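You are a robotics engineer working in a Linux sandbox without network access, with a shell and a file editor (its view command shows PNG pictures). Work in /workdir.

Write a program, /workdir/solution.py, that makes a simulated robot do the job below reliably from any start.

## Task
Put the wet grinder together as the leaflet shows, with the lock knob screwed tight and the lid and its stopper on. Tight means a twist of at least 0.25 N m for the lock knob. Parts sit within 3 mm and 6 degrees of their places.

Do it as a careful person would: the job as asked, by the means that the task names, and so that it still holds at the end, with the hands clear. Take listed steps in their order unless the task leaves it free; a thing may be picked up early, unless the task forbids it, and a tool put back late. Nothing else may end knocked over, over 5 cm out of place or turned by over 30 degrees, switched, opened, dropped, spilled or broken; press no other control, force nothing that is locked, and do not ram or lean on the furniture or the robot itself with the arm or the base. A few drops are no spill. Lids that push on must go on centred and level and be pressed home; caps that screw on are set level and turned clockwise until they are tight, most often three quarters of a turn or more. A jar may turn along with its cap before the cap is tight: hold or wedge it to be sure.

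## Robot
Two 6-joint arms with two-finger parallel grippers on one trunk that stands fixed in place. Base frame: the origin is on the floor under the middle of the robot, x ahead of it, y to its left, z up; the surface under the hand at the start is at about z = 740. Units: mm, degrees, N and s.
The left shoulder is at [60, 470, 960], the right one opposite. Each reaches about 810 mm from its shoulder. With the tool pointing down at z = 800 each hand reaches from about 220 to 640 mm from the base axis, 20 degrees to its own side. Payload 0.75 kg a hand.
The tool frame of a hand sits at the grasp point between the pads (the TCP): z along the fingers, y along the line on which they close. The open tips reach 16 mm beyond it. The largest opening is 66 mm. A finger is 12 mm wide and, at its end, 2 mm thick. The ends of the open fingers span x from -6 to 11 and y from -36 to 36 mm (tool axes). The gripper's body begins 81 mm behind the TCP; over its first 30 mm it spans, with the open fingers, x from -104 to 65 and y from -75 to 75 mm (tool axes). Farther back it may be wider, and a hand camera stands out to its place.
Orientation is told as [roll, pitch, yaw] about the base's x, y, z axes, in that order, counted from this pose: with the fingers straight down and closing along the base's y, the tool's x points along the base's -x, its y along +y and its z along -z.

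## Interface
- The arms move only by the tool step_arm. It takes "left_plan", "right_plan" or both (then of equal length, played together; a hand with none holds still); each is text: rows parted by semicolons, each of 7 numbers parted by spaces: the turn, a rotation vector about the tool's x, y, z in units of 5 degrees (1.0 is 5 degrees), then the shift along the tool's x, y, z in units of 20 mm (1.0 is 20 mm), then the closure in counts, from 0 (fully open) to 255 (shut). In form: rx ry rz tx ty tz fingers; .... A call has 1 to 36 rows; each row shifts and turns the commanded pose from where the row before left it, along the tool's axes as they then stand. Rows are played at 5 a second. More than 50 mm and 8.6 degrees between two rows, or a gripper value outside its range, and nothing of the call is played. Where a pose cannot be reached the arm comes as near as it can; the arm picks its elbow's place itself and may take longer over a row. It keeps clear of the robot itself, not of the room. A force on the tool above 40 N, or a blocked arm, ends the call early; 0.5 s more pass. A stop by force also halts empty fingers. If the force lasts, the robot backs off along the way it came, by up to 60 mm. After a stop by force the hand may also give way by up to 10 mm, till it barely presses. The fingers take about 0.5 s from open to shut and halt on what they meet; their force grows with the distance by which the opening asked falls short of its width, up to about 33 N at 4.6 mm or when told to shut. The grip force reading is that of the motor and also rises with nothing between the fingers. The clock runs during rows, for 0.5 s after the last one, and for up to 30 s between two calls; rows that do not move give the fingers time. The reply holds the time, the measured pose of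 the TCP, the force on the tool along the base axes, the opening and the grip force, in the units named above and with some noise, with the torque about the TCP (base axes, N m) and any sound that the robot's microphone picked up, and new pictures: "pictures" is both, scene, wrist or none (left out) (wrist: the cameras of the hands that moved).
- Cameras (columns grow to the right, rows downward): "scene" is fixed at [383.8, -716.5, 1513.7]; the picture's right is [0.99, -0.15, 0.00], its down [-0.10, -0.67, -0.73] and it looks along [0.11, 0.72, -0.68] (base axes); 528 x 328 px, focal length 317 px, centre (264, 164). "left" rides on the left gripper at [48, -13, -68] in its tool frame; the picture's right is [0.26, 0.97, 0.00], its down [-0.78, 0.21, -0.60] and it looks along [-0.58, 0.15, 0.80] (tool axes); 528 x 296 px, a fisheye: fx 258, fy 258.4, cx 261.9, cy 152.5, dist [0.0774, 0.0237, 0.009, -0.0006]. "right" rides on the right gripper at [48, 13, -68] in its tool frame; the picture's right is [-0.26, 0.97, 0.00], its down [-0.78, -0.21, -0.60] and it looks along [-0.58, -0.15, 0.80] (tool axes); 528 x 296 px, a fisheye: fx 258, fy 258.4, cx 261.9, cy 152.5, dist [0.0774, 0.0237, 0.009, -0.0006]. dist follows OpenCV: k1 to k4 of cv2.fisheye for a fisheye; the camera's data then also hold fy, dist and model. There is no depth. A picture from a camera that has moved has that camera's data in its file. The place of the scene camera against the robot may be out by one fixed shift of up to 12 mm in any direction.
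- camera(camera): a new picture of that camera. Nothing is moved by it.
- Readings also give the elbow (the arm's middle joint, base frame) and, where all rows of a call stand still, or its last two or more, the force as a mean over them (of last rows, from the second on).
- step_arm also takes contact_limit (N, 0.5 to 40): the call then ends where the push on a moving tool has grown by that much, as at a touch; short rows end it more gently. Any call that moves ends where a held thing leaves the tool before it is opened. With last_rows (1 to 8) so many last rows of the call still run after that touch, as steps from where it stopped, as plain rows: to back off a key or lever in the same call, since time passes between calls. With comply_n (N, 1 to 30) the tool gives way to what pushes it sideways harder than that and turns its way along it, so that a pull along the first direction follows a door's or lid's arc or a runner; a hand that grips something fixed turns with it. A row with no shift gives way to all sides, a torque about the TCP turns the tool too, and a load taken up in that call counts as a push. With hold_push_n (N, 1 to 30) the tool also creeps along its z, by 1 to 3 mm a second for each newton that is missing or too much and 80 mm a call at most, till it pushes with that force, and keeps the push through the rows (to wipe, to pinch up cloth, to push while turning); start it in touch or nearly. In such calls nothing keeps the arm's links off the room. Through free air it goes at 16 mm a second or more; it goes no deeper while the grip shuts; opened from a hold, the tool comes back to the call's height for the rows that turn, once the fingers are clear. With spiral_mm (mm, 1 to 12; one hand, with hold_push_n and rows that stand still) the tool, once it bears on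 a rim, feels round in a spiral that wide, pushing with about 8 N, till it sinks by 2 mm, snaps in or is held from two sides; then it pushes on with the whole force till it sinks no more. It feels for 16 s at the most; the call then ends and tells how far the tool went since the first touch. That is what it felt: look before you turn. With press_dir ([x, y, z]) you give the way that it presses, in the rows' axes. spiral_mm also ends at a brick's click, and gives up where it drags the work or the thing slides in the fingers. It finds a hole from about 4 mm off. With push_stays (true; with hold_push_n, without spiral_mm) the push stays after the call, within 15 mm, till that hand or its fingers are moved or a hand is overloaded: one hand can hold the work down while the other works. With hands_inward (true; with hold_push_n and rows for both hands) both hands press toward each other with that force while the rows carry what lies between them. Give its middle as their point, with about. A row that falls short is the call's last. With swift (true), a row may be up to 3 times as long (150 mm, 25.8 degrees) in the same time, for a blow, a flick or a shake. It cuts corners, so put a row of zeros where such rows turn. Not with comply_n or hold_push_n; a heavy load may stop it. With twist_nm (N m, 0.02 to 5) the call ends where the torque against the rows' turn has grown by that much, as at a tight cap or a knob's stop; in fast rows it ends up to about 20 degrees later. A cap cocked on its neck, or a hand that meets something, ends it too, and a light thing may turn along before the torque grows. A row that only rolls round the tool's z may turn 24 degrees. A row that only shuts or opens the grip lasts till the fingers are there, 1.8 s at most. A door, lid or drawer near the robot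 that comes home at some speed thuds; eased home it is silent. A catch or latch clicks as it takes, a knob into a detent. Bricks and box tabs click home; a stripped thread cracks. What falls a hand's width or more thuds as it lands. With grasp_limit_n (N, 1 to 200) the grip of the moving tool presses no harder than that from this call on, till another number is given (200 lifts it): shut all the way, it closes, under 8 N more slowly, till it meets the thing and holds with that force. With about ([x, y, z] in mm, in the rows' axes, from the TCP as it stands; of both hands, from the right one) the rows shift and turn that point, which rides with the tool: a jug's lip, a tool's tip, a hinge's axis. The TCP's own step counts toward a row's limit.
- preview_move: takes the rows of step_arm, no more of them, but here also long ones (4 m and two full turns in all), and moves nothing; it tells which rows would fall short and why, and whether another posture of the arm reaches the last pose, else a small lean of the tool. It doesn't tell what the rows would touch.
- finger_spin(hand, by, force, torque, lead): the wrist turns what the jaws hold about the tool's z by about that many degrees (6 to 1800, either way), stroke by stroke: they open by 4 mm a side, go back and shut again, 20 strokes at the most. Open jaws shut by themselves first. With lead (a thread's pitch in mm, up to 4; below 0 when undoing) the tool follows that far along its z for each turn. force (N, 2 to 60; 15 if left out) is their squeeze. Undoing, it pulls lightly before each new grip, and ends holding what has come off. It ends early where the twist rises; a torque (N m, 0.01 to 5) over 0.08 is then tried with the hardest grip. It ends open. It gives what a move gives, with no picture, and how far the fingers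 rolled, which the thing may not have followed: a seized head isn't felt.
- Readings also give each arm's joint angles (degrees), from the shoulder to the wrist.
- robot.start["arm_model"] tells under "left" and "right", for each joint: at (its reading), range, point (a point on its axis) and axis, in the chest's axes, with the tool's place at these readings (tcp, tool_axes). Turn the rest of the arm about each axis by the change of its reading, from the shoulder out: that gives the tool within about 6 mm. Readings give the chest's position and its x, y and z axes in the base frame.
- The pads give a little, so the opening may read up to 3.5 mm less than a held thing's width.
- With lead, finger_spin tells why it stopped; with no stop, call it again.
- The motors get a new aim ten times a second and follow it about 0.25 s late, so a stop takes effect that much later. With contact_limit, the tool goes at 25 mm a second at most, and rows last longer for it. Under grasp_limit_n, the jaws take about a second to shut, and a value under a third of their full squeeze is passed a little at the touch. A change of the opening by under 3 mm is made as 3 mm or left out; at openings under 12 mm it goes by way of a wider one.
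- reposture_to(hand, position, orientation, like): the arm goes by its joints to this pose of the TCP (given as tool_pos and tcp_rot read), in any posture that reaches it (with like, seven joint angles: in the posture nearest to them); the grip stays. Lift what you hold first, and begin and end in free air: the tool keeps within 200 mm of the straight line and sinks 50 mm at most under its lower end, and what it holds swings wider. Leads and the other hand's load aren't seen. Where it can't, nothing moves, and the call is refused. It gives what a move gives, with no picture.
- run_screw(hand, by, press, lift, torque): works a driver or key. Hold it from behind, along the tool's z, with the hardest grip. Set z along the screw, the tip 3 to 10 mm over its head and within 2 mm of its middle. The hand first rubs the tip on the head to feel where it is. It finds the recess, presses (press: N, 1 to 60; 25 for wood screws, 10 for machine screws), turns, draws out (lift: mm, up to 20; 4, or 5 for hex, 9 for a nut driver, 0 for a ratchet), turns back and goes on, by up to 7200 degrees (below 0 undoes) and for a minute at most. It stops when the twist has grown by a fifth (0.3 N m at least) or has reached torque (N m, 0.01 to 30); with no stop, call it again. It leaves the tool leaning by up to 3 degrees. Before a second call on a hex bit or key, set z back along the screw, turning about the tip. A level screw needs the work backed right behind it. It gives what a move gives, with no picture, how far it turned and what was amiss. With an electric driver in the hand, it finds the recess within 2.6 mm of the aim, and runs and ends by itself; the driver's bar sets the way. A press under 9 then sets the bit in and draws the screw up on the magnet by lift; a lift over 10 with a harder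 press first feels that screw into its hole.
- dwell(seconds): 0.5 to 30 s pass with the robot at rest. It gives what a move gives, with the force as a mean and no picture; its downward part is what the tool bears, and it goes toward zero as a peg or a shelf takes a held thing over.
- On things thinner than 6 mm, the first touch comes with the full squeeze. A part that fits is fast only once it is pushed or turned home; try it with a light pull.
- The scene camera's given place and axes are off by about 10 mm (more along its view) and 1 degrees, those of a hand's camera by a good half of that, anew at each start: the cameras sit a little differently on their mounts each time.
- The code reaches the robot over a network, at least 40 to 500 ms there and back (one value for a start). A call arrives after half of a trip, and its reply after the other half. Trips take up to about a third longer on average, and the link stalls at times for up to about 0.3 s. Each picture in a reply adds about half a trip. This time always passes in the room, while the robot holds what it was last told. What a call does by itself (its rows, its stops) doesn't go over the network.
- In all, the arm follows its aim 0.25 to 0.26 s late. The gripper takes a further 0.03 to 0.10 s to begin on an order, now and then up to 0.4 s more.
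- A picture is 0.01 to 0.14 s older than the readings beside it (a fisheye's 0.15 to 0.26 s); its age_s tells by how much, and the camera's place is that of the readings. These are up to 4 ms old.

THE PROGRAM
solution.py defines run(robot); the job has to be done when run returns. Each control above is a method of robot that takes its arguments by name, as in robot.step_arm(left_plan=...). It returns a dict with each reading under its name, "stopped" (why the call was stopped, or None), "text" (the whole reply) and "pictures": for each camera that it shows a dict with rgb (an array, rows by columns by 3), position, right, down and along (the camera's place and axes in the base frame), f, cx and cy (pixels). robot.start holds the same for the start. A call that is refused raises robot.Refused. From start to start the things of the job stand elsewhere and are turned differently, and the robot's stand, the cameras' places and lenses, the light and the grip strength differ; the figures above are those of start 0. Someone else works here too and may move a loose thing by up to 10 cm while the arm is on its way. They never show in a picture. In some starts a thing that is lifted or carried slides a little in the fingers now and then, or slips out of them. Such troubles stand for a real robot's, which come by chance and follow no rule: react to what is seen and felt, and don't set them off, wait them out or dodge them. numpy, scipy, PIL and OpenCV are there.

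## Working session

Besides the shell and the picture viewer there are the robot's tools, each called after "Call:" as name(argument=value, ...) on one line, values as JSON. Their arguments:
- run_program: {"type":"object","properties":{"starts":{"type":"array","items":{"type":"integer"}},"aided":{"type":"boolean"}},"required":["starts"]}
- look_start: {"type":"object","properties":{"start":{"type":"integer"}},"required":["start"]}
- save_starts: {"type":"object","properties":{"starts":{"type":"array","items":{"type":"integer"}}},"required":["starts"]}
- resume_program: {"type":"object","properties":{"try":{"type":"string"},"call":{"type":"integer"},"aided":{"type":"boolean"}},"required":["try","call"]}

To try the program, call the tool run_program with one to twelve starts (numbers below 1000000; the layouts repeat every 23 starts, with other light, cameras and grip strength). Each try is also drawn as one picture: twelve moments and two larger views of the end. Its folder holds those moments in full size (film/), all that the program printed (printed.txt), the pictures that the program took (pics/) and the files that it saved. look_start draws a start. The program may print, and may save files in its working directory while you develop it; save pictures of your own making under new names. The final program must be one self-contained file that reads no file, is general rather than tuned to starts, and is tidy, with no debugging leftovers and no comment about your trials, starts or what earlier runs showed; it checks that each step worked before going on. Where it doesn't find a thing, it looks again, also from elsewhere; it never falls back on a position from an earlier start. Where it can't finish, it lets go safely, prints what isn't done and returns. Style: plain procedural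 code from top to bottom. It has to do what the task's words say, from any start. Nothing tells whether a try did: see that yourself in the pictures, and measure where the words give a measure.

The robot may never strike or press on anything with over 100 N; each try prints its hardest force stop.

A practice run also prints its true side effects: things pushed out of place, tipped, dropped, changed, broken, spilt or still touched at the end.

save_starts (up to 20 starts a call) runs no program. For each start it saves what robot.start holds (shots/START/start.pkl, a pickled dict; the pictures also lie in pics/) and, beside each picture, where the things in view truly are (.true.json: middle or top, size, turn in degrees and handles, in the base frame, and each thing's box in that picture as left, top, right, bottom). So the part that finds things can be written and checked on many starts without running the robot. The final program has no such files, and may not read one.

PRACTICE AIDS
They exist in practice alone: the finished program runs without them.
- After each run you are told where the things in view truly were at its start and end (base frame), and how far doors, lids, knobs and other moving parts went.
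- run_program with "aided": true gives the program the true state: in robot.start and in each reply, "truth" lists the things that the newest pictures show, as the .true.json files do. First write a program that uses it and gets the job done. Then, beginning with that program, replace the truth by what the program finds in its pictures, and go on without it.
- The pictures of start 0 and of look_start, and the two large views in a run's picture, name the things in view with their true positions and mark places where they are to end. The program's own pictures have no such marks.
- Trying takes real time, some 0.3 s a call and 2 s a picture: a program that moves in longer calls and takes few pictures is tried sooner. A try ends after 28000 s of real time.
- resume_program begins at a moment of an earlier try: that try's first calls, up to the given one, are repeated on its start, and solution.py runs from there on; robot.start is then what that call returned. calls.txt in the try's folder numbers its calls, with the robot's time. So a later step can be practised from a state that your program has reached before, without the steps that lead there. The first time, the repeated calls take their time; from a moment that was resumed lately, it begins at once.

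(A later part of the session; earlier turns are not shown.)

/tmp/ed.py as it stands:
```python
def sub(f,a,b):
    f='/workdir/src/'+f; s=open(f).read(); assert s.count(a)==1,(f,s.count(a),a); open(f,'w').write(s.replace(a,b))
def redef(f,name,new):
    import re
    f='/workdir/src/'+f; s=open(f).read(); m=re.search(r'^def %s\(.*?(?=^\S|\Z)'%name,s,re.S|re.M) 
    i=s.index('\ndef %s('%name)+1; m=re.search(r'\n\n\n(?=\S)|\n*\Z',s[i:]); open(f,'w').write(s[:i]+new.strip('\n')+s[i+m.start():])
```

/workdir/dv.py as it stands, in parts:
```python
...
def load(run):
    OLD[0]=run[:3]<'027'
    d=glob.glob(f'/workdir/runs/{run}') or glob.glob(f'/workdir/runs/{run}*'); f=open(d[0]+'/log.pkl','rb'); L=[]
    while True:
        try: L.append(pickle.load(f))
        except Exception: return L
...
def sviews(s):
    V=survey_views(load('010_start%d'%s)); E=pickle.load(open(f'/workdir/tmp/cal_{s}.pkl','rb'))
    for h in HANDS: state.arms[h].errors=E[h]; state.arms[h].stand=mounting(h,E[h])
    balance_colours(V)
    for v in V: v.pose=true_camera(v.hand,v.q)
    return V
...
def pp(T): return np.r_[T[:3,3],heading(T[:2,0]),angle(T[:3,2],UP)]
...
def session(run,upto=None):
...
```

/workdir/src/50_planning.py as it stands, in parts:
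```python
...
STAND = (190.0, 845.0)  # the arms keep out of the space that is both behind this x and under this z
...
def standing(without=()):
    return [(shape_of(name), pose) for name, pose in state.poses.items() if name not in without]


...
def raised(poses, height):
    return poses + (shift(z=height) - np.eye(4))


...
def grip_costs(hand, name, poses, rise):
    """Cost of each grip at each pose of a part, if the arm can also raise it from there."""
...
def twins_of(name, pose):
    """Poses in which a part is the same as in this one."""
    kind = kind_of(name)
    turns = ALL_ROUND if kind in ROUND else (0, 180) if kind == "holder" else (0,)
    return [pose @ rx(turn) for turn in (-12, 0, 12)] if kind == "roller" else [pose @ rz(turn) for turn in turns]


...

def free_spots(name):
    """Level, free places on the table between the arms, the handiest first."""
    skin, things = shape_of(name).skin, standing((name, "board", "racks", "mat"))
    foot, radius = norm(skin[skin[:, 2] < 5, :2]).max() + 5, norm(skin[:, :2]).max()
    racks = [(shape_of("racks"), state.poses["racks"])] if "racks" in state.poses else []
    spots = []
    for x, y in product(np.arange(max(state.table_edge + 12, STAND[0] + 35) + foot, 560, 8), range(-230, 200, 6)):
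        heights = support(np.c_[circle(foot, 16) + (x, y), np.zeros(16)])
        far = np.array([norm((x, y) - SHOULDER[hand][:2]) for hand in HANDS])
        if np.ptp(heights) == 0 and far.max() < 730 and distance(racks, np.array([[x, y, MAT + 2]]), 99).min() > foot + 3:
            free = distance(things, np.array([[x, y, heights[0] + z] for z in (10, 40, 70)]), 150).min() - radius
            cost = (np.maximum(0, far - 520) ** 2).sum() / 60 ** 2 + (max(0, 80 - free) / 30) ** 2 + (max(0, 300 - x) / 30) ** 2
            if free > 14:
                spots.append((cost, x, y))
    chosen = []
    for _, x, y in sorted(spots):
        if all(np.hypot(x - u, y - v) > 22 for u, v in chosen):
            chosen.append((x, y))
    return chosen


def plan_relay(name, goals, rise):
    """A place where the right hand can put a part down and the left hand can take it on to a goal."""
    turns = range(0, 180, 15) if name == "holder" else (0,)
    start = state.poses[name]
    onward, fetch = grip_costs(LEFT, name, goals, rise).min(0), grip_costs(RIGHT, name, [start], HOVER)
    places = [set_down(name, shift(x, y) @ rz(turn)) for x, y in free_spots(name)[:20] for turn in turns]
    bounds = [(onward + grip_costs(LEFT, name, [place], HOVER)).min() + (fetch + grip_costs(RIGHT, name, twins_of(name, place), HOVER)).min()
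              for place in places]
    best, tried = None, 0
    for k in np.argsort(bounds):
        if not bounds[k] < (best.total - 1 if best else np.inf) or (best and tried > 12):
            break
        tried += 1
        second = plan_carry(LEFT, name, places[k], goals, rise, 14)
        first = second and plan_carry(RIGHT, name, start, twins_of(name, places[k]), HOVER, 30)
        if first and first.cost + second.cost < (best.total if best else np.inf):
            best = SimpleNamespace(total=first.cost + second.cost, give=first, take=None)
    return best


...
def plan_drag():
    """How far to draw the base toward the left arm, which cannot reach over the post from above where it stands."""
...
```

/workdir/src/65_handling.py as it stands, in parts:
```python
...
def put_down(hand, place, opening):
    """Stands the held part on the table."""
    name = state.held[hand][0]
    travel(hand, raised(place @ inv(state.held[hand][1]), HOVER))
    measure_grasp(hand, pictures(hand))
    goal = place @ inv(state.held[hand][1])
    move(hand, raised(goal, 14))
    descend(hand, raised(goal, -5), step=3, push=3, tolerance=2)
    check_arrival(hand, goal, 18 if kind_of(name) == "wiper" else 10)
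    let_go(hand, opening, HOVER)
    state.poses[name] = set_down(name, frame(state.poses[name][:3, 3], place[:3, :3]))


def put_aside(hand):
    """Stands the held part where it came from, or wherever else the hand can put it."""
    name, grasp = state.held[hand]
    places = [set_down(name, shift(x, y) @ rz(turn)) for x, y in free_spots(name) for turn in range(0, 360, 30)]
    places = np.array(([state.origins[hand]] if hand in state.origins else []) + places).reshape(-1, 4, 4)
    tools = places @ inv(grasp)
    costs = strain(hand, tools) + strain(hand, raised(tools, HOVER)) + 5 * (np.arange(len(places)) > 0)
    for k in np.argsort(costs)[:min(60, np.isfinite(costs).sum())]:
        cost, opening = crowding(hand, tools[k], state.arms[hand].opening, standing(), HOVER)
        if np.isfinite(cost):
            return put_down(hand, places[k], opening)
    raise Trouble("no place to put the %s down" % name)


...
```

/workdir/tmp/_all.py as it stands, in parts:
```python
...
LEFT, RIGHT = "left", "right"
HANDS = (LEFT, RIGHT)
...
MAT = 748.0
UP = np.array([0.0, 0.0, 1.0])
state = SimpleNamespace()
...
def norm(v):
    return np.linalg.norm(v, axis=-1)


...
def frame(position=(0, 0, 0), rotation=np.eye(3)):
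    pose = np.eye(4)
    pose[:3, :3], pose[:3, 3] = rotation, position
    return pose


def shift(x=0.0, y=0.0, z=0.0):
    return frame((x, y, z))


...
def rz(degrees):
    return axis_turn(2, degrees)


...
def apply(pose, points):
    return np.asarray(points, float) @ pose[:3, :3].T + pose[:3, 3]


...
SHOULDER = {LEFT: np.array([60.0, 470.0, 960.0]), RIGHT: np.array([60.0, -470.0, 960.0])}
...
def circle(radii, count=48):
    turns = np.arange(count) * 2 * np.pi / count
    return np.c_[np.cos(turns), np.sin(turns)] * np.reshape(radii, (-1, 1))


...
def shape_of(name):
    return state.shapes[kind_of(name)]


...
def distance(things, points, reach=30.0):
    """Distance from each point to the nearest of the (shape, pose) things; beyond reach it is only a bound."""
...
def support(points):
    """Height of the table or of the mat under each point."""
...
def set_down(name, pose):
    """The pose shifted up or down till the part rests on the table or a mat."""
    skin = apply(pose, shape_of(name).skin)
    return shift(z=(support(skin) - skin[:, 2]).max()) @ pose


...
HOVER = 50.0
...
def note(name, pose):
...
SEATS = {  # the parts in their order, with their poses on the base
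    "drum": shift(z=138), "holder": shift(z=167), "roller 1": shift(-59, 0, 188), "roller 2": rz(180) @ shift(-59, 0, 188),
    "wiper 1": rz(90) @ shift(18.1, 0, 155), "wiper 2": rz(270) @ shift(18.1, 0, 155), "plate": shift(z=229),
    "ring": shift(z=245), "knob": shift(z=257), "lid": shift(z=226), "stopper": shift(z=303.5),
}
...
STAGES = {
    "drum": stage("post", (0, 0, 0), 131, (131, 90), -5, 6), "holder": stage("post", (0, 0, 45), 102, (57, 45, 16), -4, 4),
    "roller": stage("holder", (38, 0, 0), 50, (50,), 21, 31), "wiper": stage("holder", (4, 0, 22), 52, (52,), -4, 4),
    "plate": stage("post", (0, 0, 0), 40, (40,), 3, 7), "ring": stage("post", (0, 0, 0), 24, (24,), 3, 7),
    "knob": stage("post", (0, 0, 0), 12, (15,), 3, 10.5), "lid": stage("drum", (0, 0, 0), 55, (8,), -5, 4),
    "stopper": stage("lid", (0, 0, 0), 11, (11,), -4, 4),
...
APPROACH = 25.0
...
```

```bash
cd /workdir && cat src/70_fitting_parts.py src/80_job.py src/dev.py; cat /tmp/t_plan.py
```

```text
# ---------------------------------------------------------------- putting parts in place

SEATS = {  # the parts in their order, with their poses on the base
    "drum": shift(z=138), "holder": shift(z=167), "roller 1": shift(-59, 0, 188), "roller 2": rz(180) @ shift(-59, 0, 188),
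    "wiper 1": rz(90) @ shift(18.1, 0, 155), "wiper 2": rz(270) @ shift(18.1, 0, 155), "plate": shift(z=229),
    "ring": shift(z=245), "knob": shift(z=257), "lid": shift(z=226), "stopper": shift(z=303.5),
}


def stage(target, point, clear, catches, low, highest):
    """What a part is lined up with, and its point that goes in; heights over its seat at which it is still clear,
    at which it may catch, down to which it is sent, and up to which it counts as being in."""
    return SimpleNamespace(target=target, point=point, clear=clear, catches=catches, low=low, highest=highest)


STAGES = {
    "drum": stage("post", (0, 0, 0), 131, (131, 90), -5, 6), "holder": stage("post", (0, 0, 45), 102, (57, 45, 16), -4, 4),
    "roller": stage("holder", (38, 0, 0), 50, (50,), 21, 31), "wiper": stage("holder", (4, 0, 22), 52, (52,), -4, 4),
    "plate": stage("post", (0, 0, 0), 40, (40,), 3, 7), "ring": stage("post", (0, 0, 0), 24, (24,), 3, 7),
    "knob": stage("post", (0, 0, 0), 12, (15,), 3, 10.5), "lid": stage("drum", (0, 0, 0), 55, (8,), -5, 4),
    "stopper": stage("lid", (0, 0, 0), 11, (11,), -4, 4),
}
APPROACH = 25.0


def sharpness(view, point, radius):
    """How well a picture tells a thing's place: fully across the line of sight, along it by the thing's size."""
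    way = point - view.pose[:3, 3]
    return np.eye(3) - np.outer(unit(way), unit(way)) * (1 - 0.5 * min(1, radius / norm(way)) ** 2)


def misplacement(name, target, views):
    """How far the held part truly is from where the arm's angles put it, measured against its target."""
    part, shifts = tool_pose(LEFT) @ state.held[LEFT][1], (2.5, 2.5, 2.5, 0, 0, 0)
    weights, total, found = 0.01 * np.eye(3), np.zeros(3), 0.0
    for view in views:
        seen, share = fit(name, part, [view], shifts)
        goal, goal_share = fit(target, state.poses[target], [view], shifts)
        found = max(found, goal_share)
        if share > 0.2 and (goal_share > 0.4 or view.hand == RIGHT):
            weight = sharpness(view, part[:3, 3], shape_of(name).radius) * (1 if goal_share > 0.25 else 0.2)
            weights += weight
            total += weight @ ((seen - part) - (goal - state.poses[target]) * (goal_share > 0.25))[:3, 3]
    if found < 0.15:
        state.lost["base"] = state.poses["base"][:3, 3]
        raise Trouble("the %s is not where it was" % target)
    return np.linalg.solve(weights, total)


def watch(name, goal, azimuth):
    """Brings the right camera to where it sees the held part and its target from the side."""
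    step = STAGES[kind_of(name)]
    skin = apply(state.poses[step.target], shape_of(step.target).skin)
    part = apply(raised(goal, step.clear + 8), shape_of(name).skin)
    middle = apply(raised(goal, step.clear), (step.point[0], 0, 0))
    points = np.concatenate([cloud[np.argsort(norm(cloud - middle))[:40:2]] for cloud in (skin, part)])
    lowered = joints_for(LEFT, raised(goal, step.low) @ inv(state.held[LEFT][1]))
    things = obstacles(RIGHT) + arm_things(LEFT, lowered, FULL_OPENING)
    sight = line_of_sight(bearing(RIGHT, middle) + azimuth, 0 if name == "drum" else 28)
    travel(RIGHT, *viewpoints(RIGHT, points, sight, 130 + 0.8 * shape_of(name).radius, things))


def line_up(name, goal):
    """Holds the part over its place and measures with both cameras how far off it truly is."""
    step, grasp = STAGES[kind_of(name)], state.held[LEFT][1]
    travel(LEFT, raised(goal, step.clear + APPROACH) @ inv(grasp))
    descend(LEFT, raised(goal, step.clear + 10) @ inv(grasp), apply(grasp, step.point))
    views = []
    for azimuth in (40, -40):
        watch(name, goal, azimuth)
        views += pictures(RIGHT)
    views += pictures(LEFT)
    measure_grasp(LEFT, views)
    error = misplacement(name, step.target, views)
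    print("   error", error, "views %.0f apart" % angle(*[v.pose[:3, 3] - tool_pose(LEFT)[:3, 3] for v in views[:2]]))
    return frame(-error) @ goal


def lower_into_place(name, goal):
    """Lowers the held part; where it catches it is raised a little and tried again, feeling round for the way in."""
    step, grasp = STAGES[kind_of(name)], state.held[LEFT][1]

    def tool_at(height, aside=(0, 0)):
        return shift(*aside, height) @ goal @ inv(grasp), apply(grasp, step.point)

    for catch in step.catches:
        under = max(catch - 6, step.low)
        descend(LEFT, *tool_at(catch + 5), step=5, push=6, tolerance=0.8)
        for aside in np.r_[np.zeros((2, 2)), circle(1.5, 5), circle(2.8, 7)]:
            settle(LEFT, *tool_at(catch + 3, aside), (0.45, 0.45, 2))
            miss = offset(LEFT, *tool_at(catch + 3, aside))
            short = descend(LEFT, *tool_at(under, aside), step=2, tolerance=0.4)
            print("   [%d] at %d aside %s miss %s short %.1f push %.1f" % (state.robot.n, catch, aside, miss.round(1), short, push_of(LEFT)))
            if not short or short + under < max(catch - 3.5, 2):
                goal = shift(*aside) @ goal
                break
        else:
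            raise Trouble("the %s does not go into its place" % name)
    for push in (5, 11):
        height = step.low + descend(LEFT, *tool_at(step.low), push=push, tolerance=0.8)
        print("   [%d] on: height %.1f push %.1f" % (state.robot.n, height, push_of(LEFT)), offset(LEFT, *tool_at(0)))
        if height < step.highest:
            return
    raise Trouble("the %s stays %.0f mm too high" % (name, height))


def fetch(name):
    """One step toward having a part in the left hand; what that cannot reach well, the right hand brings over."""
    low = max(STAGES[kind_of(name)].low, 0)
    goals = raised(np.array(twins_of(name, state.poses["base"] @ SEATS[name])), low)
    rise = STAGES[kind_of(name)].clear + APPROACH - low
    if RIGHT in state.held:
        plan = state.transfer.take
        if plan is None:
            state.relayed.add(name)
            return put_down(RIGHT, state.transfer.give.goal, state.transfer.give.release)
    else:
        if name not in state.poses:
            find_again(name)
        plan = plan_carry(LEFT, name, state.poses[name], goals, rise)
        if plan is None or (plan.cost > 8 and name not in state.relayed and name not in ("drum", "lid")):
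            state.transfer = plan_transfer(name, goals, rise)
            if state.transfer and (plan is None or state.transfer.total < plan.cost + 4):
                park(LEFT)
                return pick_up(RIGHT, name, state.transfer.give)
        if plan is None:
            if name.endswith("1"):
                twin = kind_of(name) + " 2"
                state.poses[name], state.poses[twin] = state.poses[twin], state.poses[name]
            lose(name, "no way to fetch the %s" % name)
    state.seat, state.release = inv(state.poses["base"]) @ raised(plan.goal, -low), plan.release
    if RIGHT in state.held:
        hand_over(name, state.transfer)
        park(RIGHT)
    else:
        park(RIGHT)
        pick_up(LEFT, name, plan)
    checkpoint(name + " held")


# ---------------------------------------------------------------- the lock knob

STROKE = 140.0
PITCH = 1.25
TWIST = 0.5  # N m at the wrist, whose own friction takes about 0.13 of it


def roll_wrist(to, pace, **options):
    """Rolls the left wrist to an angle; lower angles are clockwise from above."""
    arm = state.arms[LEFT]
    aims = np.linspace(arm.aim, np.r_[arm.aim[:5], to], int(abs(to - arm.aim[5]) / pace) + 2)[1:]
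    stopped = play({LEFT: aims}, **options)["stopped"]
    if stopped:
        anchor(LEFT)
    return stopped


def over_knob(height):
    return pointing(state.poses["knob"][:3, 3] + (0, 0, 24 + height), heading(tool_pose(LEFT)[:3, 1]) - 90, 0)


def regrip_knob():
    """Rolls the open left hand back and takes hold of the knob on the stud."""
    miss = offset(LEFT, over_knob(0), (0, 0, 0))
    if norm(miss[:3]) > 6 or norm(miss[3:]) > 6:
        set_grip(LEFT, OPEN)
        if abs(miss[2]) < 25:
            move(LEFT, raised(tool_pose(LEFT), 35), 0.4)
        place = over_knob(30)[:3, 3]
        travel(LEFT, pointing(place, bearing(LEFT, place), 0))
        pose, share = fit("knob", state.poses["knob"], pictures(LEFT), (4, 4, 2, 0.7, 0.7, 30))
        if share < 0.12:
            del state.mounted["knob"]
            lose("knob", "the knob has left the stud")
        state.poses["knob"] = pose
        move(LEFT, over_knob(0), 0.3)
    if roll_wrist(STROKE, 22):
        raise Trouble("the left wrist could not roll back")
    pose, share = fit("knob", state.poses["knob"], pictures(LEFT), (2, 2, 1, 0.3, 0.3, 10))
    if share > 0.2:
        state.poses["knob"] = pose
    settle(LEFT, over_knob(0), tolerance=(1.2, 1.2, 1.5), tries=4)
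    close_on(LEFT, "knob", grips_of("knob")[0])


def tighten():
    """Leans the wrist clockwise by small steps; tells whether the knob has taken the full twist."""
    arm = state.arms[LEFT]
    for _ in range(12):
        step = np.clip(5 * (TWIST + 0.05 - arm.torque[2]), 0.6, 2.2)
        play({LEFT: [arm.aim - (0, 0, 0, 0, 0, step)] * 2})
        print("      q6 %.1f lag %.1f torque %.2f" % (arm.q[5], arm.q[5] - arm.aim[5], arm.torque[2]))
        if arm.torque[2] >= TWIST:
            return True
    return False


def screw_down():
    """Turns the knob on the stud clockwise, stroke by stroke, till it is tight."""
    arm, seat = state.arms[LEFT], state.poses["base"] @ state.mounted["knob"]
    park(RIGHT)
    for _ in range(18):
        if arm.grip != SHUT:
            regrip_knob()
        start, height = arm.q[5], (state.poses["knob"] - seat)[2, 3]
        if height > 5 and push_of(LEFT) < 2:
            step_toward(LEFT, raised(tool_pose(LEFT), -2), (0, 0, 0), (1.5, 1.5, 0.7))
        stopped = start > 10 - STROKE and roll_wrist(-STROKE, 10, twist_nm=0.35)
        tight = (stopped or arm.torque[2] > 0.35) and arm.opening > 30 and tighten()
        print("   [%d] knob %.1f high, turned %.0f, push %.1f torque %.2f" % (state.robot.n, height, start - arm.q[5], push_of(LEFT), arm.torque[2]))
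        state.poses["knob"] = shift(z=PITCH * (arm.q[5] - start) / 360) @ state.poses["knob"] @ rz(arm.q[5] - start)
        open_to(LEFT, 56)
        if tight:
            move(LEFT, raised(tool_pose(LEFT), HOVER), 0.4)
            if height > 7:
                raise Trouble("the knob jams too high up")
            return
    raise Trouble("the knob does not get tight")


# ---------------------------------------------------------------- the job

def check_seat(name):
    """Looks whether a part sits in its place; a roller's stone shows against the drum's only if it hangs too high."""
    seat, views = state.poses["base"] @ state.mounted[name], pictures(LEFT)
    pose, share = fit(name, seat, views, (2, 2, 6, 2, 2, 3))
    if share > 0.25 and (pose - seat)[2, 3] > 7:
        del state.mounted[name]
        state.poses[name] = pose
        raise Trouble("the %s sits too high" % name)
    if share < 0.12 and kind_of(name) != "roller":
        del state.mounted[name]
        lose(name, "the %s is not in its place" % name)


def put_on(name):
    """Puts the part that the left hand holds in its place."""
    goal = line_up(name, state.poses["base"] @ state.seat)
    checkpoint(name + " lined up")
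    lower_into_place(name, goal)
    if name in ("lid", "stopper"):
        press(LEFT, 23)
    state.mounted[name] = state.seat
    if name == "knob":
        knob = tool_pose(LEFT) @ state.held[LEFT][1]
        if angle(tool_pose(LEFT)[:3, 2], -UP) > 6:
            let_go(LEFT, state.release, HOVER)
        state.held.clear()
        state.poses[name] = frame(knob[:3, 3]) @ rz(heading(knob[:3, 0]))
    else:
        let_go(LEFT, state.release, HOVER)
        note("base", state.poses["base"])
        check_seat(name)


def mount(name):
    for _ in range(8):
        if "base" in state.lost:
            locate_base()
        if name in state.mounted:
            return screw_down() if name == "knob" else None
        if LEFT in state.held:
            put_on(name)
        else:
            fetch(name)
    raise Trouble("the %s does not get into the left hand" % name)


def recover():
    """Brings both hands to rest, draws the empty ones back and raises what is held clear of the grinder."""
    for hand in sorted(HANDS, key=lambda hand: hand in state.held):
        steady(hand)
        hold_still(hand, 4)
        if hand in state.held:
            name, grasp = state.held[hand]
            x, y, z = (tool_pose(hand) @ grasp - state.poses["base"] @ SEATS[name])[:3, 3]
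            rise = STAGES[kind_of(name)].clear + APPROACH - z if np.hypot(x, y) < 15 else 30
            if 0 < rise and z < 200:
                glide(hand, raised(tool_pose(hand), rise), 0.3)
        elif room(hand, state.arms[hand].q, obstacles(hand)) < MARGIN:
            open_to(hand, state.arms[hand].opening + 8)
            glide(hand, tool_pose(hand) @ shift(z=-40), 0.4)


def persist(step, *arguments):
    """Does a step, going on from wherever a trouble has left it; after the same trouble twice it takes a new grip."""
    troubles = []
    while True:
        try:
            if troubles:
                recover()
                for hand, (name, _) in list(state.held.items()):
                    if troubles.count(troubles[-1]) == 2 and kind_of(name) != "wiper":
                        park(other(hand))
                        put_aside(hand)
                        state.lost[name] = state.poses.pop(name)[:3, 3]
            return step(*arguments)
        except (Trouble, state.robot.Refused) as trouble:
            print("Trouble: %s." % trouble)
            checkpoint("trouble %d" % state.robot.n)
            troubles.append(str(trouble).translate(dict.fromkeys(b"0123456789")))
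            if len(troubles) > 11 or troubles.count(troubles[-1]) > (1 if "not found" in troubles[-1] else 4):
                raise Trouble(trouble) from trouble


def clear_hands():
    """Puts down whatever is still held and takes both hands away from the table."""
    for hand in sorted(HANDS, key=lambda hand: hand in state.held):
        if hand in state.held:
            put_aside(hand)
        park(hand)


def work():
    left = [name for name in SEATS if name not in state.mounted]
    try:
        if "base" not in state.poses:
            persist(take_stock)
            checkpoint("stock")
        if not state.mounted and not state.held:
            persist(bring_base_near)
            checkpoint("base")
        while left:
            persist(mount, left[0])
            checkpoint(left.pop(0) + " on")
        persist(clear_hands)
        print("DONE")
    except Trouble:
        print("Not done: %s." % ", ".join(left))
        try:
            persist(lambda: (recover(), clear_hands()))
        except Trouble:
            print("The hands could not be cleared.")
import pickle, time, os, sys, base64, zlib, traceback
np.set_printoptions(precision=2, suppress=True, linewidth=200)
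T0=time.time()
def dlog(name, **kw):
    with open('log.pkl','ab') as f: pickle.dump((name, kw), f)
def snapshot():
    return {k:v for k,v in vars(state).items() if k not in ('robot','shapes','grips')}
def pp(T): return np.r_[T[:3,3],heading(T[:2,0]),angle(T[:3,2],UP)].round(1)
class Spy:
    def __init__(s, robot): s.r=robot; s.start=robot.start; s.Refused=robot.Refused; s.n=0; s.last=robot.start; dlog('start',reply=robot.start)
    def __getattr__(s, k):
        f=getattr(s.r,k)
        def g(**kw):
            r=f(**kw); s.n+=1; s.last=r
            dlog(k, n=s.n, args=kw, reply=dict(r), aims={h:a.aim.copy() for h,a in state.arms.items() if hasattr(a,'aim')}, state=snapshot() if r.get('pictures') else None)
            if r.get('stopped'): print('   [%d] stopped: %s'%(s.n,r['stopped']))
            for l in r['text'].split('\n'):
                if 'sound' in l or 'fell short' in l or 'heard' in l: print('   [%d]'%s.n,l[:200])
            return r
        return g
def checkpoint(tag):
    dlog('checkpoint',tag=tag,n=state.robot.n,state=snapshot(),reply={}); print('== %s: call %d t %.0f cpu %.0f wall %.0f'%(tag,state.robot.n,state.robot.last.get('t',0),time.process_time(),time.time()-T0),flush=True)
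def restore(robot):
    robot=Spy(robot); state.robot,state.shapes,state.grips=robot,make_shapes(),{}
    n,s=pickle.loads(zlib.decompress(base64.b64decode(RESUME))); vars(state).update(s); robot.n=n; take_readings(robot.start); return robot
def traced(name,fmt):
    f=globals()[name]
    def g(*a,**k):
        r=f(*a,**k); t=fmt(r,*a,**k)
        if t: print('   [%d] %s %s'%(state.robot.n,name,t),flush=True)
        return r
    globals()[name]=g
def tracing():
    traced('search',lambda r,n,v:len(v)!=26 and '%s %s %.2f'%(n,pp(r[0]),r[1]))
    traced('fit',lambda r,n,p,v,s,c=None,**k: sys._getframe(2).f_code.co_name not in ('search','refine','<genexpr>','<listcomp>','find_jaws') and '%s in %s by %s: %.2f d %s'%(n,sys._getframe(2).f_code.co_name,''.join(x.hand[0] for x in v),r[1],np.r_[apply(r[0],shape_of(n).middle)-apply(p,shape_of(n).middle),untwist(r[0]@inv(p))[3:]].round(1)))
    traced('close_on',lambda r,h,n,g:'%s %s opening %.1f'%(h,n,state.arms[h].opening))
    traced('plan_drag',lambda r:'%s from %s'%(r,pp(state.poses['base'])))
    traced('draw_base',lambda r,s:'%s'%pp(state.poses['base']))
exec(open('/workdir/dv.py').read())
def desc(h,T): return 'lean %.0f q %s'%(angle(T[:3,2],-UP),joints_for(h,T).round().astype(int))
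names=sys.argv[1].split(',')
for s in map(int,sys.argv[2:]):
    if glob.glob('runs/012_start%d'%s): session('012_start%d'%s)
    else: sviews(s)
    state.poses,state.table_edge=pickle.load(open(f'tmp/poses_{s}.pkl','rb')); P=state.poses; note('board',P['board'])
    st=plan_drag(); B=P['base']; d0=norm((B[:3,3]-SHOULDER[LEFT])[:2]); note('base',frame(st)@B); B=P['base']
    print('S',s,'d %.0f->%.0f'%(d0,norm((B[:3,3]-SHOULDER[LEFT])[:2])),end=' ')
    t0=time.time()
    for n in ('drum','holder','roller 1','roller 2','wiper 1','wiper 2','plate','ring','knob','lid','stopper'):
        clear,low=STAGES[kind_of(n)].clear,STAGES[kind_of(n)].low; low=max(low,0); goals,rise=raised(np.array(twins_of(n,B@SEATS[n])),low),clear+APPROACH-low
        if kind_of(n) in names or names==['all']:
            if n in('drum','lid'): p=plan_carry(LEFT,n,P[n],goals,rise); t=p and '%.0f'%p.cost
            elif kind_of(n) in('roller','wiper'):
                p=plan_handover(n,goals,rise); t=p and '%.0f'%p.total
                if 0: t+='\n      at %s give %s %s take %s %s seat %s\n'%(pp(p.place).round(),p.give.grip.tool[:3,3].round(),desc(RIGHT,p.place@p.give.grip.tool),p.take.grip.tool[:3,3].round(),desc(LEFT,p.place@p.twin@p.take.grip.tool),desc(LEFT,p.take.goal@p.take.grip.tool))
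            else:
                p=plan_carry(LEFT,n,P[n],goals,rise); t=p and 'L%.0f'%p.cost
                if not p or p.cost>8: q=plan_transfer(n,goals,rise); t=(t or '')+(q and '/%s%.0f%s'%('h' if q.take else '',q.total,'' if q.take else '@%d,%d'%tuple(q.give.goal[:2,3])) or '/NONE')
            print(' ',n[:3],t or 'NONE',end='')
        P[n]=B@SEATS[n]
    print(' %.0fs'%(time.time()-t0))
```

```bash
cd /workdir && cat dv.py && ls runs | tail -40 && ls shots && OMP_NUM_THREADS=1 python3 /tmp/t_plan.py plate,ring,knob,stopper 21
```

```text
"offline helpers: replay logs with the source modules"
import glob, pickle, sys, time, os
_src=''.join(open(f).read() for f in sorted(glob.glob('/workdir/src/[0-9]*.py')))
open('/workdir/tmp/_all.py','w').write(_src)
exec(compile(_src,'/workdir/tmp/_all.py','exec'))
from tools import grid
np.set_printoptions(precision=2, suppress=True, linewidth=200)
OLD=[False]
def load(run):
    OLD[0]=run[:3]<'027'
    d=glob.glob(f'/workdir/runs/{run}') or glob.glob(f'/workdir/runs/{run}*'); f=open(d[0]+'/log.pkl','rb'); L=[]
    while True:
        try: L.append(pickle.load(f))
        except Exception: return L
def restart(L):
    r=L[0][1]['reply']
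    if len(r.get('pictures') or {})<3: o=OLD[0]; r=load('013_start0')[0][1]['reply']; OLD[0]=o
    begin(SimpleNamespace(start=r,reposture_to=lambda **k:r,Refused=KeyError))
    if OLD[0]:
        for h in HANDS: state.arms[h].mount=inv(read_pose(r,h))@picture_pose(r['pictures'][h])
_mv=make_view
def make_view(h,p):
    A=state.arms[h]; q=A.q
    if OLD[0]: A.q=inverse(h,picture_pose(p)@inv(A.mount),q[4]<0)
    v=_mv(h,p); A.q=q; return v
def bgr(rgb): return np.ascontiguousarray(rgb[:,:,::-1])
def survey_views(L):
    restart(L); V=[]
    for n,k in L[1:]:
        r=k['reply']
        if 'left_tool_pos' in r: take_readings(r)
        for h,p in (r.get('pictures') or {}).items():
            if h!='scene': V.append(make_view(h,p))
    return V
def sviews(s):
    V=survey_views(load('010_start%d'%s)); E=pickle.load(open(f'/workdir/tmp/cal_{s}.pkl','rb'))
    for h in HANDS: state.arms[h].errors=E[h]; state.arms[h].stand=mounting(h,E[h])
    balance_colours(V)
    for v in V: v.pose=true_camera(v.hand,v.q)
    return V
def oldviews(run='006'):
    from tools import log
    sviews(0); V=[]
    for n,r in log(run):
        take_readings(r)
        for h,p in r['pictures'].items(): V.append(make_view(h,p))
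    return V
def rect(v,o,u,w,hw,hh,k=2,gridmm=20,gamma=1):
    a,b=np.meshgrid(np.arange(-hw*k,hw*k+1)/k,-np.arange(-hh*k,hh*k+1)/k)
    X=np.array(o)+a[...,None]*np.array(u)+b[...,None]*np.array(w); uv=project(v,X).astype(np.float32)
    im=cv2.remap(bgr(v.rgb),uv,None,cv2.INTER_CUBIC)
    if gamma!=1: im=(255*(im/255.)**gamma).astype(np.uint8)
    ov=im.copy()
    for x in range(-(hw//gridmm)*gridmm,hw+1,gridmm):
        cv2.line(ov,((x+hw)*k,0),((x+hw)*k,2*hh*k),(255,255,0),1); cv2.putText(im,str(x),((x+hw)*k+2,2*hh*k-3),0,.35,(0,255,255),1)
    for y in range(-(hh//gridmm)*gridmm,hh+1,gridmm):
        cv2.line(ov,(0,(hh-y)*k),(2*hw*k,(hh-y)*k),(255,255,0),1); cv2.putText(im,str(y),(2,(hh-y)*k-2),0,.35,(0,255,255),1)
    return cv2.addWeighted(im,.7,ov,.3,0)
import json
def truth(s):
    T={}
    for c in('scene','left','right'):
        for t in json.load(open(f'/workdir/shots/{s}/pics/000_{c}.true.json'))['things']: T.setdefault(t['name'],{})[tuple(t['centre'])]=t
    return {k:list(v.values()) for k,v in T.items()}
def draw(v,items,k=2,crop=None,hide=True,mode='dots'):
    "items: list of (name,pose)"
    im=cv2.resize(bgr(v.rgb),None,fx=k,fy=k,interpolation=cv2.INTER_CUBIC); P=[]
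    for name,pose in items:
        e=visible_edges(shape_of(name),pose,v,surroundings(v,[name]) if hide else [])
        for p,o in zip(e.pixels,e.outline):
            c=((p+.5)*k-.5); cv2.circle(im,tuple((c*16).round().astype(int)),14,(255,0,255) if o else (0,255,0),-1,cv2.LINE_AA,4)
        P.append(e.pixels)
    if crop:
        P=np.concatenate(P); c=(P.min(0)+P.max(0))/2 if len(P) else project(v,items[0][1][:3,3])
        w,h=(crop,crop) if np.isscalar(crop) else crop
        M=np.float32([[1,0,-(c[0]*k-w/2)//1],[0,1,-(c[1]*k-h/2)//1]]); im=cv2.warpAffine(im,M,(w,h))
    return im
def near_views(V,p,n=6,border=20):
    c=[(norm(v.pose[:3,3]-p),i) for i,v in enumerate(V) if in_picture(v,project(v,p),border) and not finger_mask(v,3)[tuple(project(v,p)[::-1].astype(int))]]
    return [V[i] for _,i in sorted(c)[:n]]
def pp(T): return np.r_[T[:3,3],heading(T[:2,0]),angle(T[:3,2],UP)]
STARTS=(0,1,2,3,4,5,6,8,14,15,21,23)
def climb(f,x,steps,iters=3):
    x=np.array(x,float); steps=np.array(steps,float)*np.ones(len(x)); best=f(x); print('start',best)
    for it in range(iters):
        for i in range(len(x)):
            for sg in (1,-1):
                ok=False
                while True:
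                    y=x.copy(); y[i]+=sg*steps[i]; v=f(y)
                    if v>best+1e-4: best,x,ok=v,y,True
                    else: break
                if ok: break
        steps*=.5; print(it,round(best,4),x,flush=True)
    return x
def session(run,upto=None):
    "views of a run with the state at its first checkpoint (or last picture)"
    L=load(run); restart(L); V=[]; last=None
    for n,k in L[1:]:
        if k.get('state'): last=k['state']
        if n=='checkpoint' and (upto is None or k['tag']==upto): break
    if last:
        import copy
        for h in HANDS:
            for f in('errors','stand','jaws','tint','mount'): setattr(state.arms[h],f,getattr(last['arms'][h],f))
    for n,k in L[1:]:
        r=k['reply']
        if 'left_tool_pos' in r: take_readings(r)
        for h,p in (r.get('pictures') or {}).items():
            if h!='scene':
                state.held=k['state']['held']; v=make_view(h,p); v.n=k['n']; v.poses=k['state']['poses']; V.append(v)
    state.held={}; state.poses=dict(last['poses']); state.table_edge=last.get('table_edge')
    return L,V
def sheet(ims,cols,name='tmp/a.png',scale=1):
    h=max(i.shape[0] for i in ims); w=max(i.shape[1] for i in ims)
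    ims=[np.pad(i,((0,h-i.shape[0]),(0,w-i.shape[1]),(0,0))) for i in ims]; ims+=[np.zeros_like(ims[0])]*(-len(ims)%cols)
    cv2.imwrite(name,cv2.resize(np.vstack([np.hstack(ims[i:i+cols]) for i in range(0,len(ims),cols)]),None,fx=scale,fy=scale,interpolation=cv2.INTER_AREA))
def label(im,t): cv2.putText(im,str(t),(4,16),0,.5,(0,0,0),3); cv2.putText(im,str(t),(4,16),0,.5,(255,255,255),1); return im
def at(run,tag):
    "restore the state of a checkpoint offline"
    L=load(run); restart(L)
    for n,k in L:
        if n=='checkpoint' and k['tag']==tag: vars(state).update(k['state'])
    return L
012_start17
012_start18
012_start19
012_start20
012_start6
012_start7
012_start9
013_start0
013_start16
013_start18
014_start0
015_start0
016_start0
017_start0
018_start0
019_start0
020_start0
021_start0
022_start0
023_start0
024_start0
025_start0
026_start1
026_start2
026_start3
026_start4
027_start28
027_start29
027_start30
027_start31
027_start32
027_start33
028_start32
029_start0
030_start22
030_start34
030_start36
030_start38
030_start39
030_start44
0
1
10
11
12
13
14
15
16
17
18
19
2
20
21
22
23
24
25
26
27
28
29
3
30
31
4
5
6
7
8
9
S 21 d 541->512   pla /NONE  rin /6@273,-140  kno /11@280,-140  sto /5@312,-182 10s
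```

```bash
cd /workdir && ls runs/030_start44 runs/030_start44/film | head -40; cat /tmp/t_top.py; cat /tmp/t_find.py
```

```text
runs/030_start44:
calls.txt
film
film.png
log.pkl
pics
printed.txt
solution.py

runs/030_start44/film:
00_0s.png
01_50s.png
02_129s.png
03_201s.png
04_311s.png
05_486s.png
06_666s.png
07_864s.png
08_1065s.png
09_1309s.png
10_1610s.png
11_1895s.png
"plans for toppled parts near their starting places"
exec(open('/workdir/dv.py').read())
kinds=sys.argv[1].split(','); rng=np.random.default_rng(0); R={}
for s in map(int,sys.argv[2:]):
    if glob.glob('runs/012_start%d'%s): session('012_start%d'%s)
    else: sviews(s)
    state.poses,state.table_edge=pickle.load(open(f'tmp/poses_{s}.pkl','rb')); P=state.poses; note('board',P['board'])
    note('base',frame(plan_drag())@P['base']); B=P['base']
    for n in SEATS:
        S=STAGES[kind_of(n)]; low=max(S.low,0); goals,rise=raised(np.array(twins_of(n,B@SEATS[n])),low),S.clear+APPROACH-low
        if kind_of(n) in kinds and not n.endswith('1' if kind_of(n)=='wiper' else '2'):
            home=apply(P[n],shape_of(n).middle)
            for k,ly in enumerate(LYING[kind_of(n)]):
                for rep in range(3):
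                    for _ in range(100):
                        T=rz(rng.uniform(0,360))@ly; T=set_down(n,frame(home+rng.normal(0,22,3)-apply(T,shape_of(n).middle))@T)
                        if distance(standing([n,'board','mat','racks']),apply(T,shape_of(n).skin)).min()>3: break
                    P[n]=T; t0=time.time()
                    p=plan_carry(LEFT,n,T,goals,rise); t=p and 'L%.0f'%p.cost
                    if not p or p.cost>8: q=plan_transfer(n,goals,rise); t=(t or '')+(q and '%s%.0f'%('h' if q.take else 'r',q.total) or '-')
                    R.setdefault((n,k),[]).append(t+('(%.0fs)'%(time.time()-t0) if time.time()-t0>8 else ''))
        P[n]=B@SEATS[n]
for k,v in R.items(): print(k,' '.join(v))
exec(open('/workdir/dv.py').read())
TN={'base':'grinder base','drum':'grinder drum','holder':'roller holder','roller':'stone roller','wiper':'batter wiper','plate':'pressure plate','ring':'buffer ring','lid':'grinder lid','stopper':'lid stopper','knob':'lock knob'}
for s in map(int,sys.argv[1:]):
    if glob.glob('runs/012_start%d'%s): V=session('012_start%d'%s)[1][:26]; balance_colours(V); state.poses={}
    else: V=sviews(s)
    T=truth(s); t0=time.time(); o=[]; state.table_edge=table_edge(V)
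    for n in THINGS:
        P,q=search(n,V); note(n,turn_to_vents(P,V) if n=='base' else P)
        c=apply(P,shape_of(n).middle); e=''
        tt=T.get(TN.get(kind_of(n)))
        if tt:
            t=min(tt,key=lambda t:norm(np.array(t['centre'])[:2]-c[:2])); d=norm((c-t['centre'])[:2])
            dy=wrap(heading(P[:2,0])-t['yaw']+(180 if kind_of(n)=='roller' else 0),{'base':90,'holder':180,'roller':360,'wiper':360,'knob':60,'board':90}.get(kind_of(n),1))
            dt=angle(P[:3,2],UP)-t['tilt']*(kind_of(n)!='roller')
            e='%.0f/%.0f/%.0f!'%(d,dy,dt) if d>14 or abs(dy)>3 or abs(dt)>3 else ''
        if e or q<SIGNS[kind_of(n)][4] or n=='base': o.append('%s %.2f %s'%(n[:3],q,e))
    print(s,'%.0fs'%(time.time()-t0),state.table_edge,'|'.join(o),flush=True)
    pickle.dump((state.poses,state.table_edge),open(f'tmp/poses_{s}.pkl','wb'))
```

View /workdir/runs/030_start44/film.png

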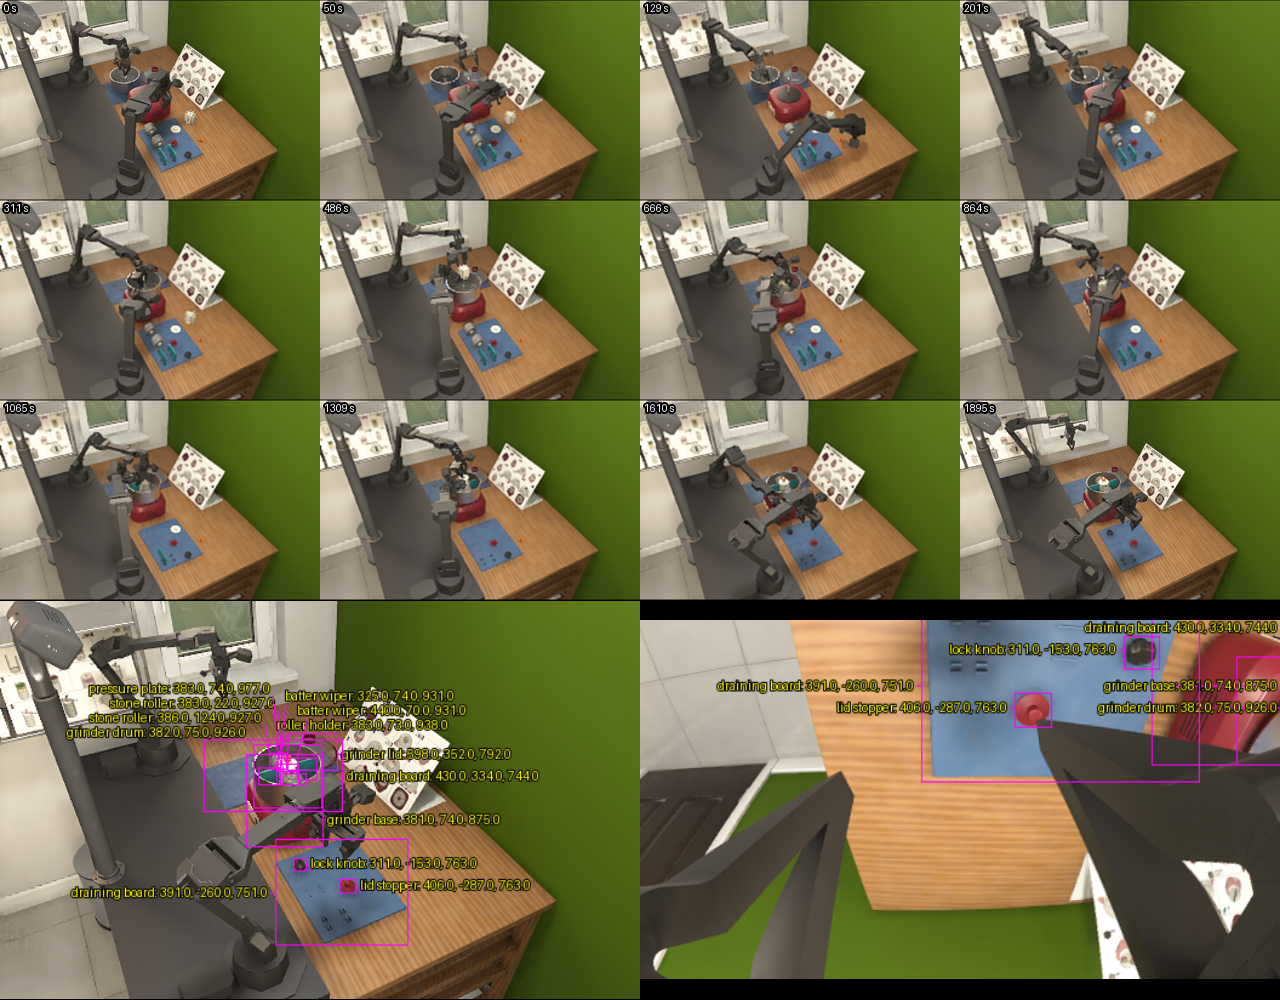

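```bash
cd /workdir && cat > /tmp/t21.py <<'E'
exec(open('/workdir/dv.py').read())
s=int(sys.argv[1])
sviews(s) if not glob.glob('runs/012_start%d'%s) else session('012_start%d'%s)
state.poses,state.table_edge=pickle.load(open(f'tmp/poses_{s}.pkl','rb')); P=state.poses; note('board',P['board'])
for n,p in P.items(): print(n,pp(p))
print('edge',state.table_edge)
st=plan_drag(); note('base',frame(st)@P['base']); B=P['base']; print(pp(B))
for n in ('drum','holder','roller 1','roller 2','wiper 1','wiper 2'): P[n]=B@SEATS[n]
n='plate'
S=STAGES[n]; low=max(S.low,0); goals,rise=raised(np.array(twins_of(n,B@SEATS[n])),low),S.clear+APPROACH-low
onward=grip_costs(LEFT,n,goals,rise).min(0)
for x,y in free_spots(n)[:40]:
    pl=set_down(n,shift(x,y)); print(x,y,pl[2,3],(onward+grip_costs(LEFT,n,[pl],HOVER)).min(), grip_costs(LEFT,n,[pl],HOVER).min())
E
OMP_NUM_THREADS=1 python3 /tmp/t21.py 21
```

```text
board [ 393.42 -253.83  738.29    0.12    0.7 ]
mat [429.78 338.32 739.87   2.01   0.22]
leaflet [709.25 106.04 743.99   4.93   0.2 ]
leaflet 2 [726.44 -93.22 744.03   4.93   0.2 ]
leaflet 3 [692.07 305.3  743.95   4.93   0.2 ]
base [410.48  57.71 738.97  89.76   0.09]
post [410.48  57.71 738.97  89.76   0.09]
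drum [364.85 375.39 747.56   0.     0.19]
lid [597.92 357.3  747.21   0.     0.45]
roller 1 [ 322.14 -245.68  781.89   90.52    0.01]
roller 2 [ 321.58 -140.85  782.02   90.39    0.01]
wiper 1 [ 354.22 -324.1   747.8   -89.84    0.12]
wiper 2 [ 293.8  -324.53  747.87  -89.74    0.24]
holder [ 602.08 -150.49  739.94   36.81    0.03]
plate [ 477.91 -184.89  748.38   -0.      0.09]
stopper [ 408.52 -281.94  747.8     0.      0.08]
knob [ 437.05 -396.87  747.84   38.62    0.03]
ring [ 573.09 -323.79  739.69    0.      0.01]
racks [ 393.42 -253.83  738.29    0.12    0.7 ]
edge 152.0
[387.38  76.85 738.97  89.76   0.09]
388.8654429596193 -134 748.0 3.815498509739549 2.366557857660794
388.8654429596193 -158 748.0 5.037227282449769 3.0014728595116478
412.8654429596193 -134 748.0 4.6263748694902045 2.590620446552083
412.8654429596193 -158 748.0 6.279446327633332 4.243691904695211
436.8654429596193 -134 748.0 5.262017623165832 3.226263200227711
380.8654429596193 -182 748.0 7.957945905589069 4.258014679276942
460.8654429596193 -134 748.0 8.01012318678903 4.310191960476904
532.8654429596193 -56 740.0 5.163112124537907 3.1273577015997858
556.8654429596193 -56 740.0 8.01525234002861 4.315321113716482
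548.8654429596193 -32 740.0 4.7312986370345715 2.69554421409645
```

```bash
cd /workdir && cat > /tmp/e1.py <<'E'
exec(open('/tmp/ed.py').read())
redef('50_planning.py','free_spots','''
def free_spots(name):
    """Level, free places on the table between the arms, the handiest first; the plate may also lie across a roller's chocks."""
    skin, things = shape_of(name).skin, standing((name, "board", "racks", "mat"))
    foot, radius = norm(skin[skin[:, 2] < 5, :2]).max() + 5, norm(skin[:, :2]).max()
    racks = [(shape_of("racks"), state.poses["racks"])] if "racks" in state.poses else []
    level = [np.r_[apply(pose, (-71.5, y, 0))[:2], MAT + 4] for _, pose in racks for y in (9, 114) if name == "plate"]
    for x, y in product(np.arange(max(state.table_edge + 12, STAND[0] + 35) + foot, 560, 8), range(-230, 200, 6)):
        heights = support(np.c_[circle(foot, 16) + (x, y), np.zeros(16)])
        if np.ptp(heights) == 0 and distance(racks, np.array([[x, y, MAT + 2]]), 99).min() > foot + 3:
            level.append(np.array([x, y, heights[0]]))
    costs = {}
    for k, spot in enumerate(level):
        far = np.array([norm((spot - SHOULDER[hand])[:2]) for hand in HANDS])
        free = distance(things, spot + np.outer((10, 40, 70), UP), 150).min() - radius
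        if free > 14 and far.max() < 730:
            costs[k] = (np.maximum(0, far - 520) ** 2).sum() / 60 ** 2 + (max(0, 80 - free) / 30) ** 2 + (max(0, 300 - spot[0]) / 30) ** 2
    chosen = []
    for k in sorted(costs, key=costs.get):
        if all(norm(level[k] - spot) > 22 for spot in chosen):
            chosen.append(level[k])
    return chosen
''')
sub('50_planning.py','places = [set_down(name, shift(x, y) @ rz(turn)) for x, y in free_spots(name)[:20] for turn in turns]','places = [frame(spot) @ rz(turn) for spot in free_spots(name)[:20] for turn in turns]')
sub('65_handling.py','''    state.poses[name] = set_down(name, frame(state.poses[name][:3, 3], place[:3, :3]))''','''    state.poses[name] = frame(np.r_[state.poses[name][:2, 3], place[2, 3]], place[:3, :3])''')
sub('65_handling.py','places = [set_down(name, shift(x, y) @ rz(turn)) for x, y in free_spots(name) for turn in range(0, 360, 30)]','places = [set_down(name, frame(spot) @ rz(turn)) for spot in free_spots(name) for turn in range(0, 360, 30)]')
E
python3 /tmp/e1.py; grep -n "free_spots" src/*.py; export OMP_NUM_THREADS=1; (python3 /tmp/t_plan.py holder,plate,ring,knob,stopper 0 1 2 3 4 5 6 7 8 9 10 > /tmp/p1.txt &  python3 /tmp/t_plan.py holder,plate,ring,knob,stopper 21 11 12 13 14 15 16 17 18 19 20 > /tmp/p2.txt; wait); cat /tmp/p1.txt /tmp/p2.txt
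```

```text
src/50_planning.py:157:def free_spots(name):
src/50_planning.py:185:    places = [frame(spot) @ rz(turn) for spot in free_spots(name)[:20] for turn in turns]
src/65_handling.py:103:    places = [set_down(name, frame(spot) @ rz(turn)) for spot in free_spots(name) for turn in range(0, 360, 30)]
S 0 d 580->496   hol /5@283,-32  pla /1@303,-50  rin /8@284,-56  kno /2@283,-32  sto /1@331,-68 12s
S 1 d 593->499   hol /h5  pla /4@287,-26  rin /13@268,-44  kno /2@283,-38  sto /1@315,-68 10s
S 2 d 552->499   hol /h5  pla /5@268,-80  rin /2@305,-80  kno /5@280,-80  sto /3@280,-80 11s
S 3 d 563->498   hol /h7  pla /4@311,-32  rin /1@316,-38  kno /1@291,-20  sto /1@339,-50 8s
S 4 d 588->499   hol /h7  pla /2@311,-32  rin /7@292,-38  kno /2@283,-26  sto /1@339,-62 9s
S 5 d 583->493   hol /4@359,-2  pla /2@331,-20  rin /3@312,10  kno /1@287,-8  sto /1@335,-26 11s
S 6 d 555->495   hol /h6  pla /1@292,-74  rin /1@289,-56  kno /4@296,-56  sto /2@312,-62 14s
S 7 d 574->499   hol /h5  pla /2@315,-68  rin /3@280,-62  kno /4@287,-44  sto /1@295,-92 12s
S 8 d 588->498   hol /h15  pla /1@335,-32  rin /1@340,-26  kno /6@299,16  sto /1@363,-44 9s
S 9 d 562->491   hol /h7  pla /2@291,-44  rin /1@296,-50  kno /3@295,-56  sto /1@295,-62 11s
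S 10 d 563->491   hol /3@343,-32  pla /5@291,-38  rin /7@288,-38  kno /5@287,-20  sto /1@335,-62 9s
S 21 d 541->512   hol /h6  pla /8@321,-139  rin /6@273,-140  kno /11@280,-140  sto /5@312,-182 12s
S 11 d 591->496   hol /2@311,-56  pla /4@283,-56  rin /6@288,-74  kno /5@287,-44  sto /1@311,-80 10s
S 12 d 590->495   hol /h7  pla /4@287,-92  rin /2@284,-98  kno /6@283,-80  sto /2@283,-86 10s
S 13 d 610->499   hol /3@291,-44  pla /9@287,-68  rin /2@292,-74  kno /7@291,-80  sto /2@291,-86 10s
S 14 d 540->492   hol /2@339,-26  pla /3@319,-32  rin /7@292,-32  kno /5@299,4  sto /1@315,-38 9s
S 15 d 569->491   hol /3@387,-8  pla /12@287,-44  rin /7@316,-8  kno /12@267,16  sto /1@315,-20 12s
S 16 d 641->500   hol /4@291,-116  pla /6@287,-122  rin /8@284,-122  kno /9@307,-140  sto /3@307,-140 13s
S 17 d 577->491   hol /3@359,-2  pla /2@331,-20  rin /6@336,-14  kno /1@287,4  sto /1@335,-26 10s
S 18 d 669->491   hol /2@279,-50  pla /7@299,-98  rin /2@288,-92  kno /5@279,-80  sto /2@287,-104 11s
S 19 d 567->495   hol /h7  pla /1@307,-38  rin /5@288,-14  kno /2@295,-50  sto /1@343,-62 10s
S 20 d 605->492   hol /h7  pla /1@307,-44  rin /5@280,-20  kno /3@279,-32  sto /1@287,-56 10s
```

```bash
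cd /workdir && export OMP_NUM_THREADS=1; (timeout 560 python3 /tmp/t_find.py 0 1 2 3 4 5 6 7 8 9 10 > /tmp/p1.txt 2>&1 &  timeout 560 python3 /tmp/t_find.py 21 11 12 13 14 15 16 17 18 19 20 > /tmp/p2.txt 2>&1; wait); cat /tmp/p1.txt /tmp/p2.txt
```

```text
0 28s 232.0 bas 0.53 
1 24s 240.0 bas 0.55 
2 24s 184.0 bas 0.54 
3 26s 240.0 bas 0.57 |rin 0.39 
4 21s 240.0 bas 0.54 
5 21s 236.0 bas 0.52 
6 59s 180.0 bas 0.48 |rol 0.33 
7 42s 244.0 bas 0.40 
8 48s 240.0 bas 0.55 |rin 0.31 
9 39s 236.0 bas 0.51 
10 37s 244.0 bas 0.48 
21 28s 152.0 bas 0.52 
11 23s 236.0 bas 0.44 
12 27s 232.0 bas 0.49 
13 29s 240.0 bas 0.31 56/-1/0!
14 25s 240.0 bas 0.54 
15 23s 240.0 bas 0.55 |kno 0.55 6/13/1!
16 30s 240.0 bas 0.25 70/-1/0!
17 49s 236.0 bas 0.34 
18 47s 228.0 bas 0.35 92/-0/0!
19 36s 236.0 bas 0.51 
20 35s 236.0 bas 0.42 
```

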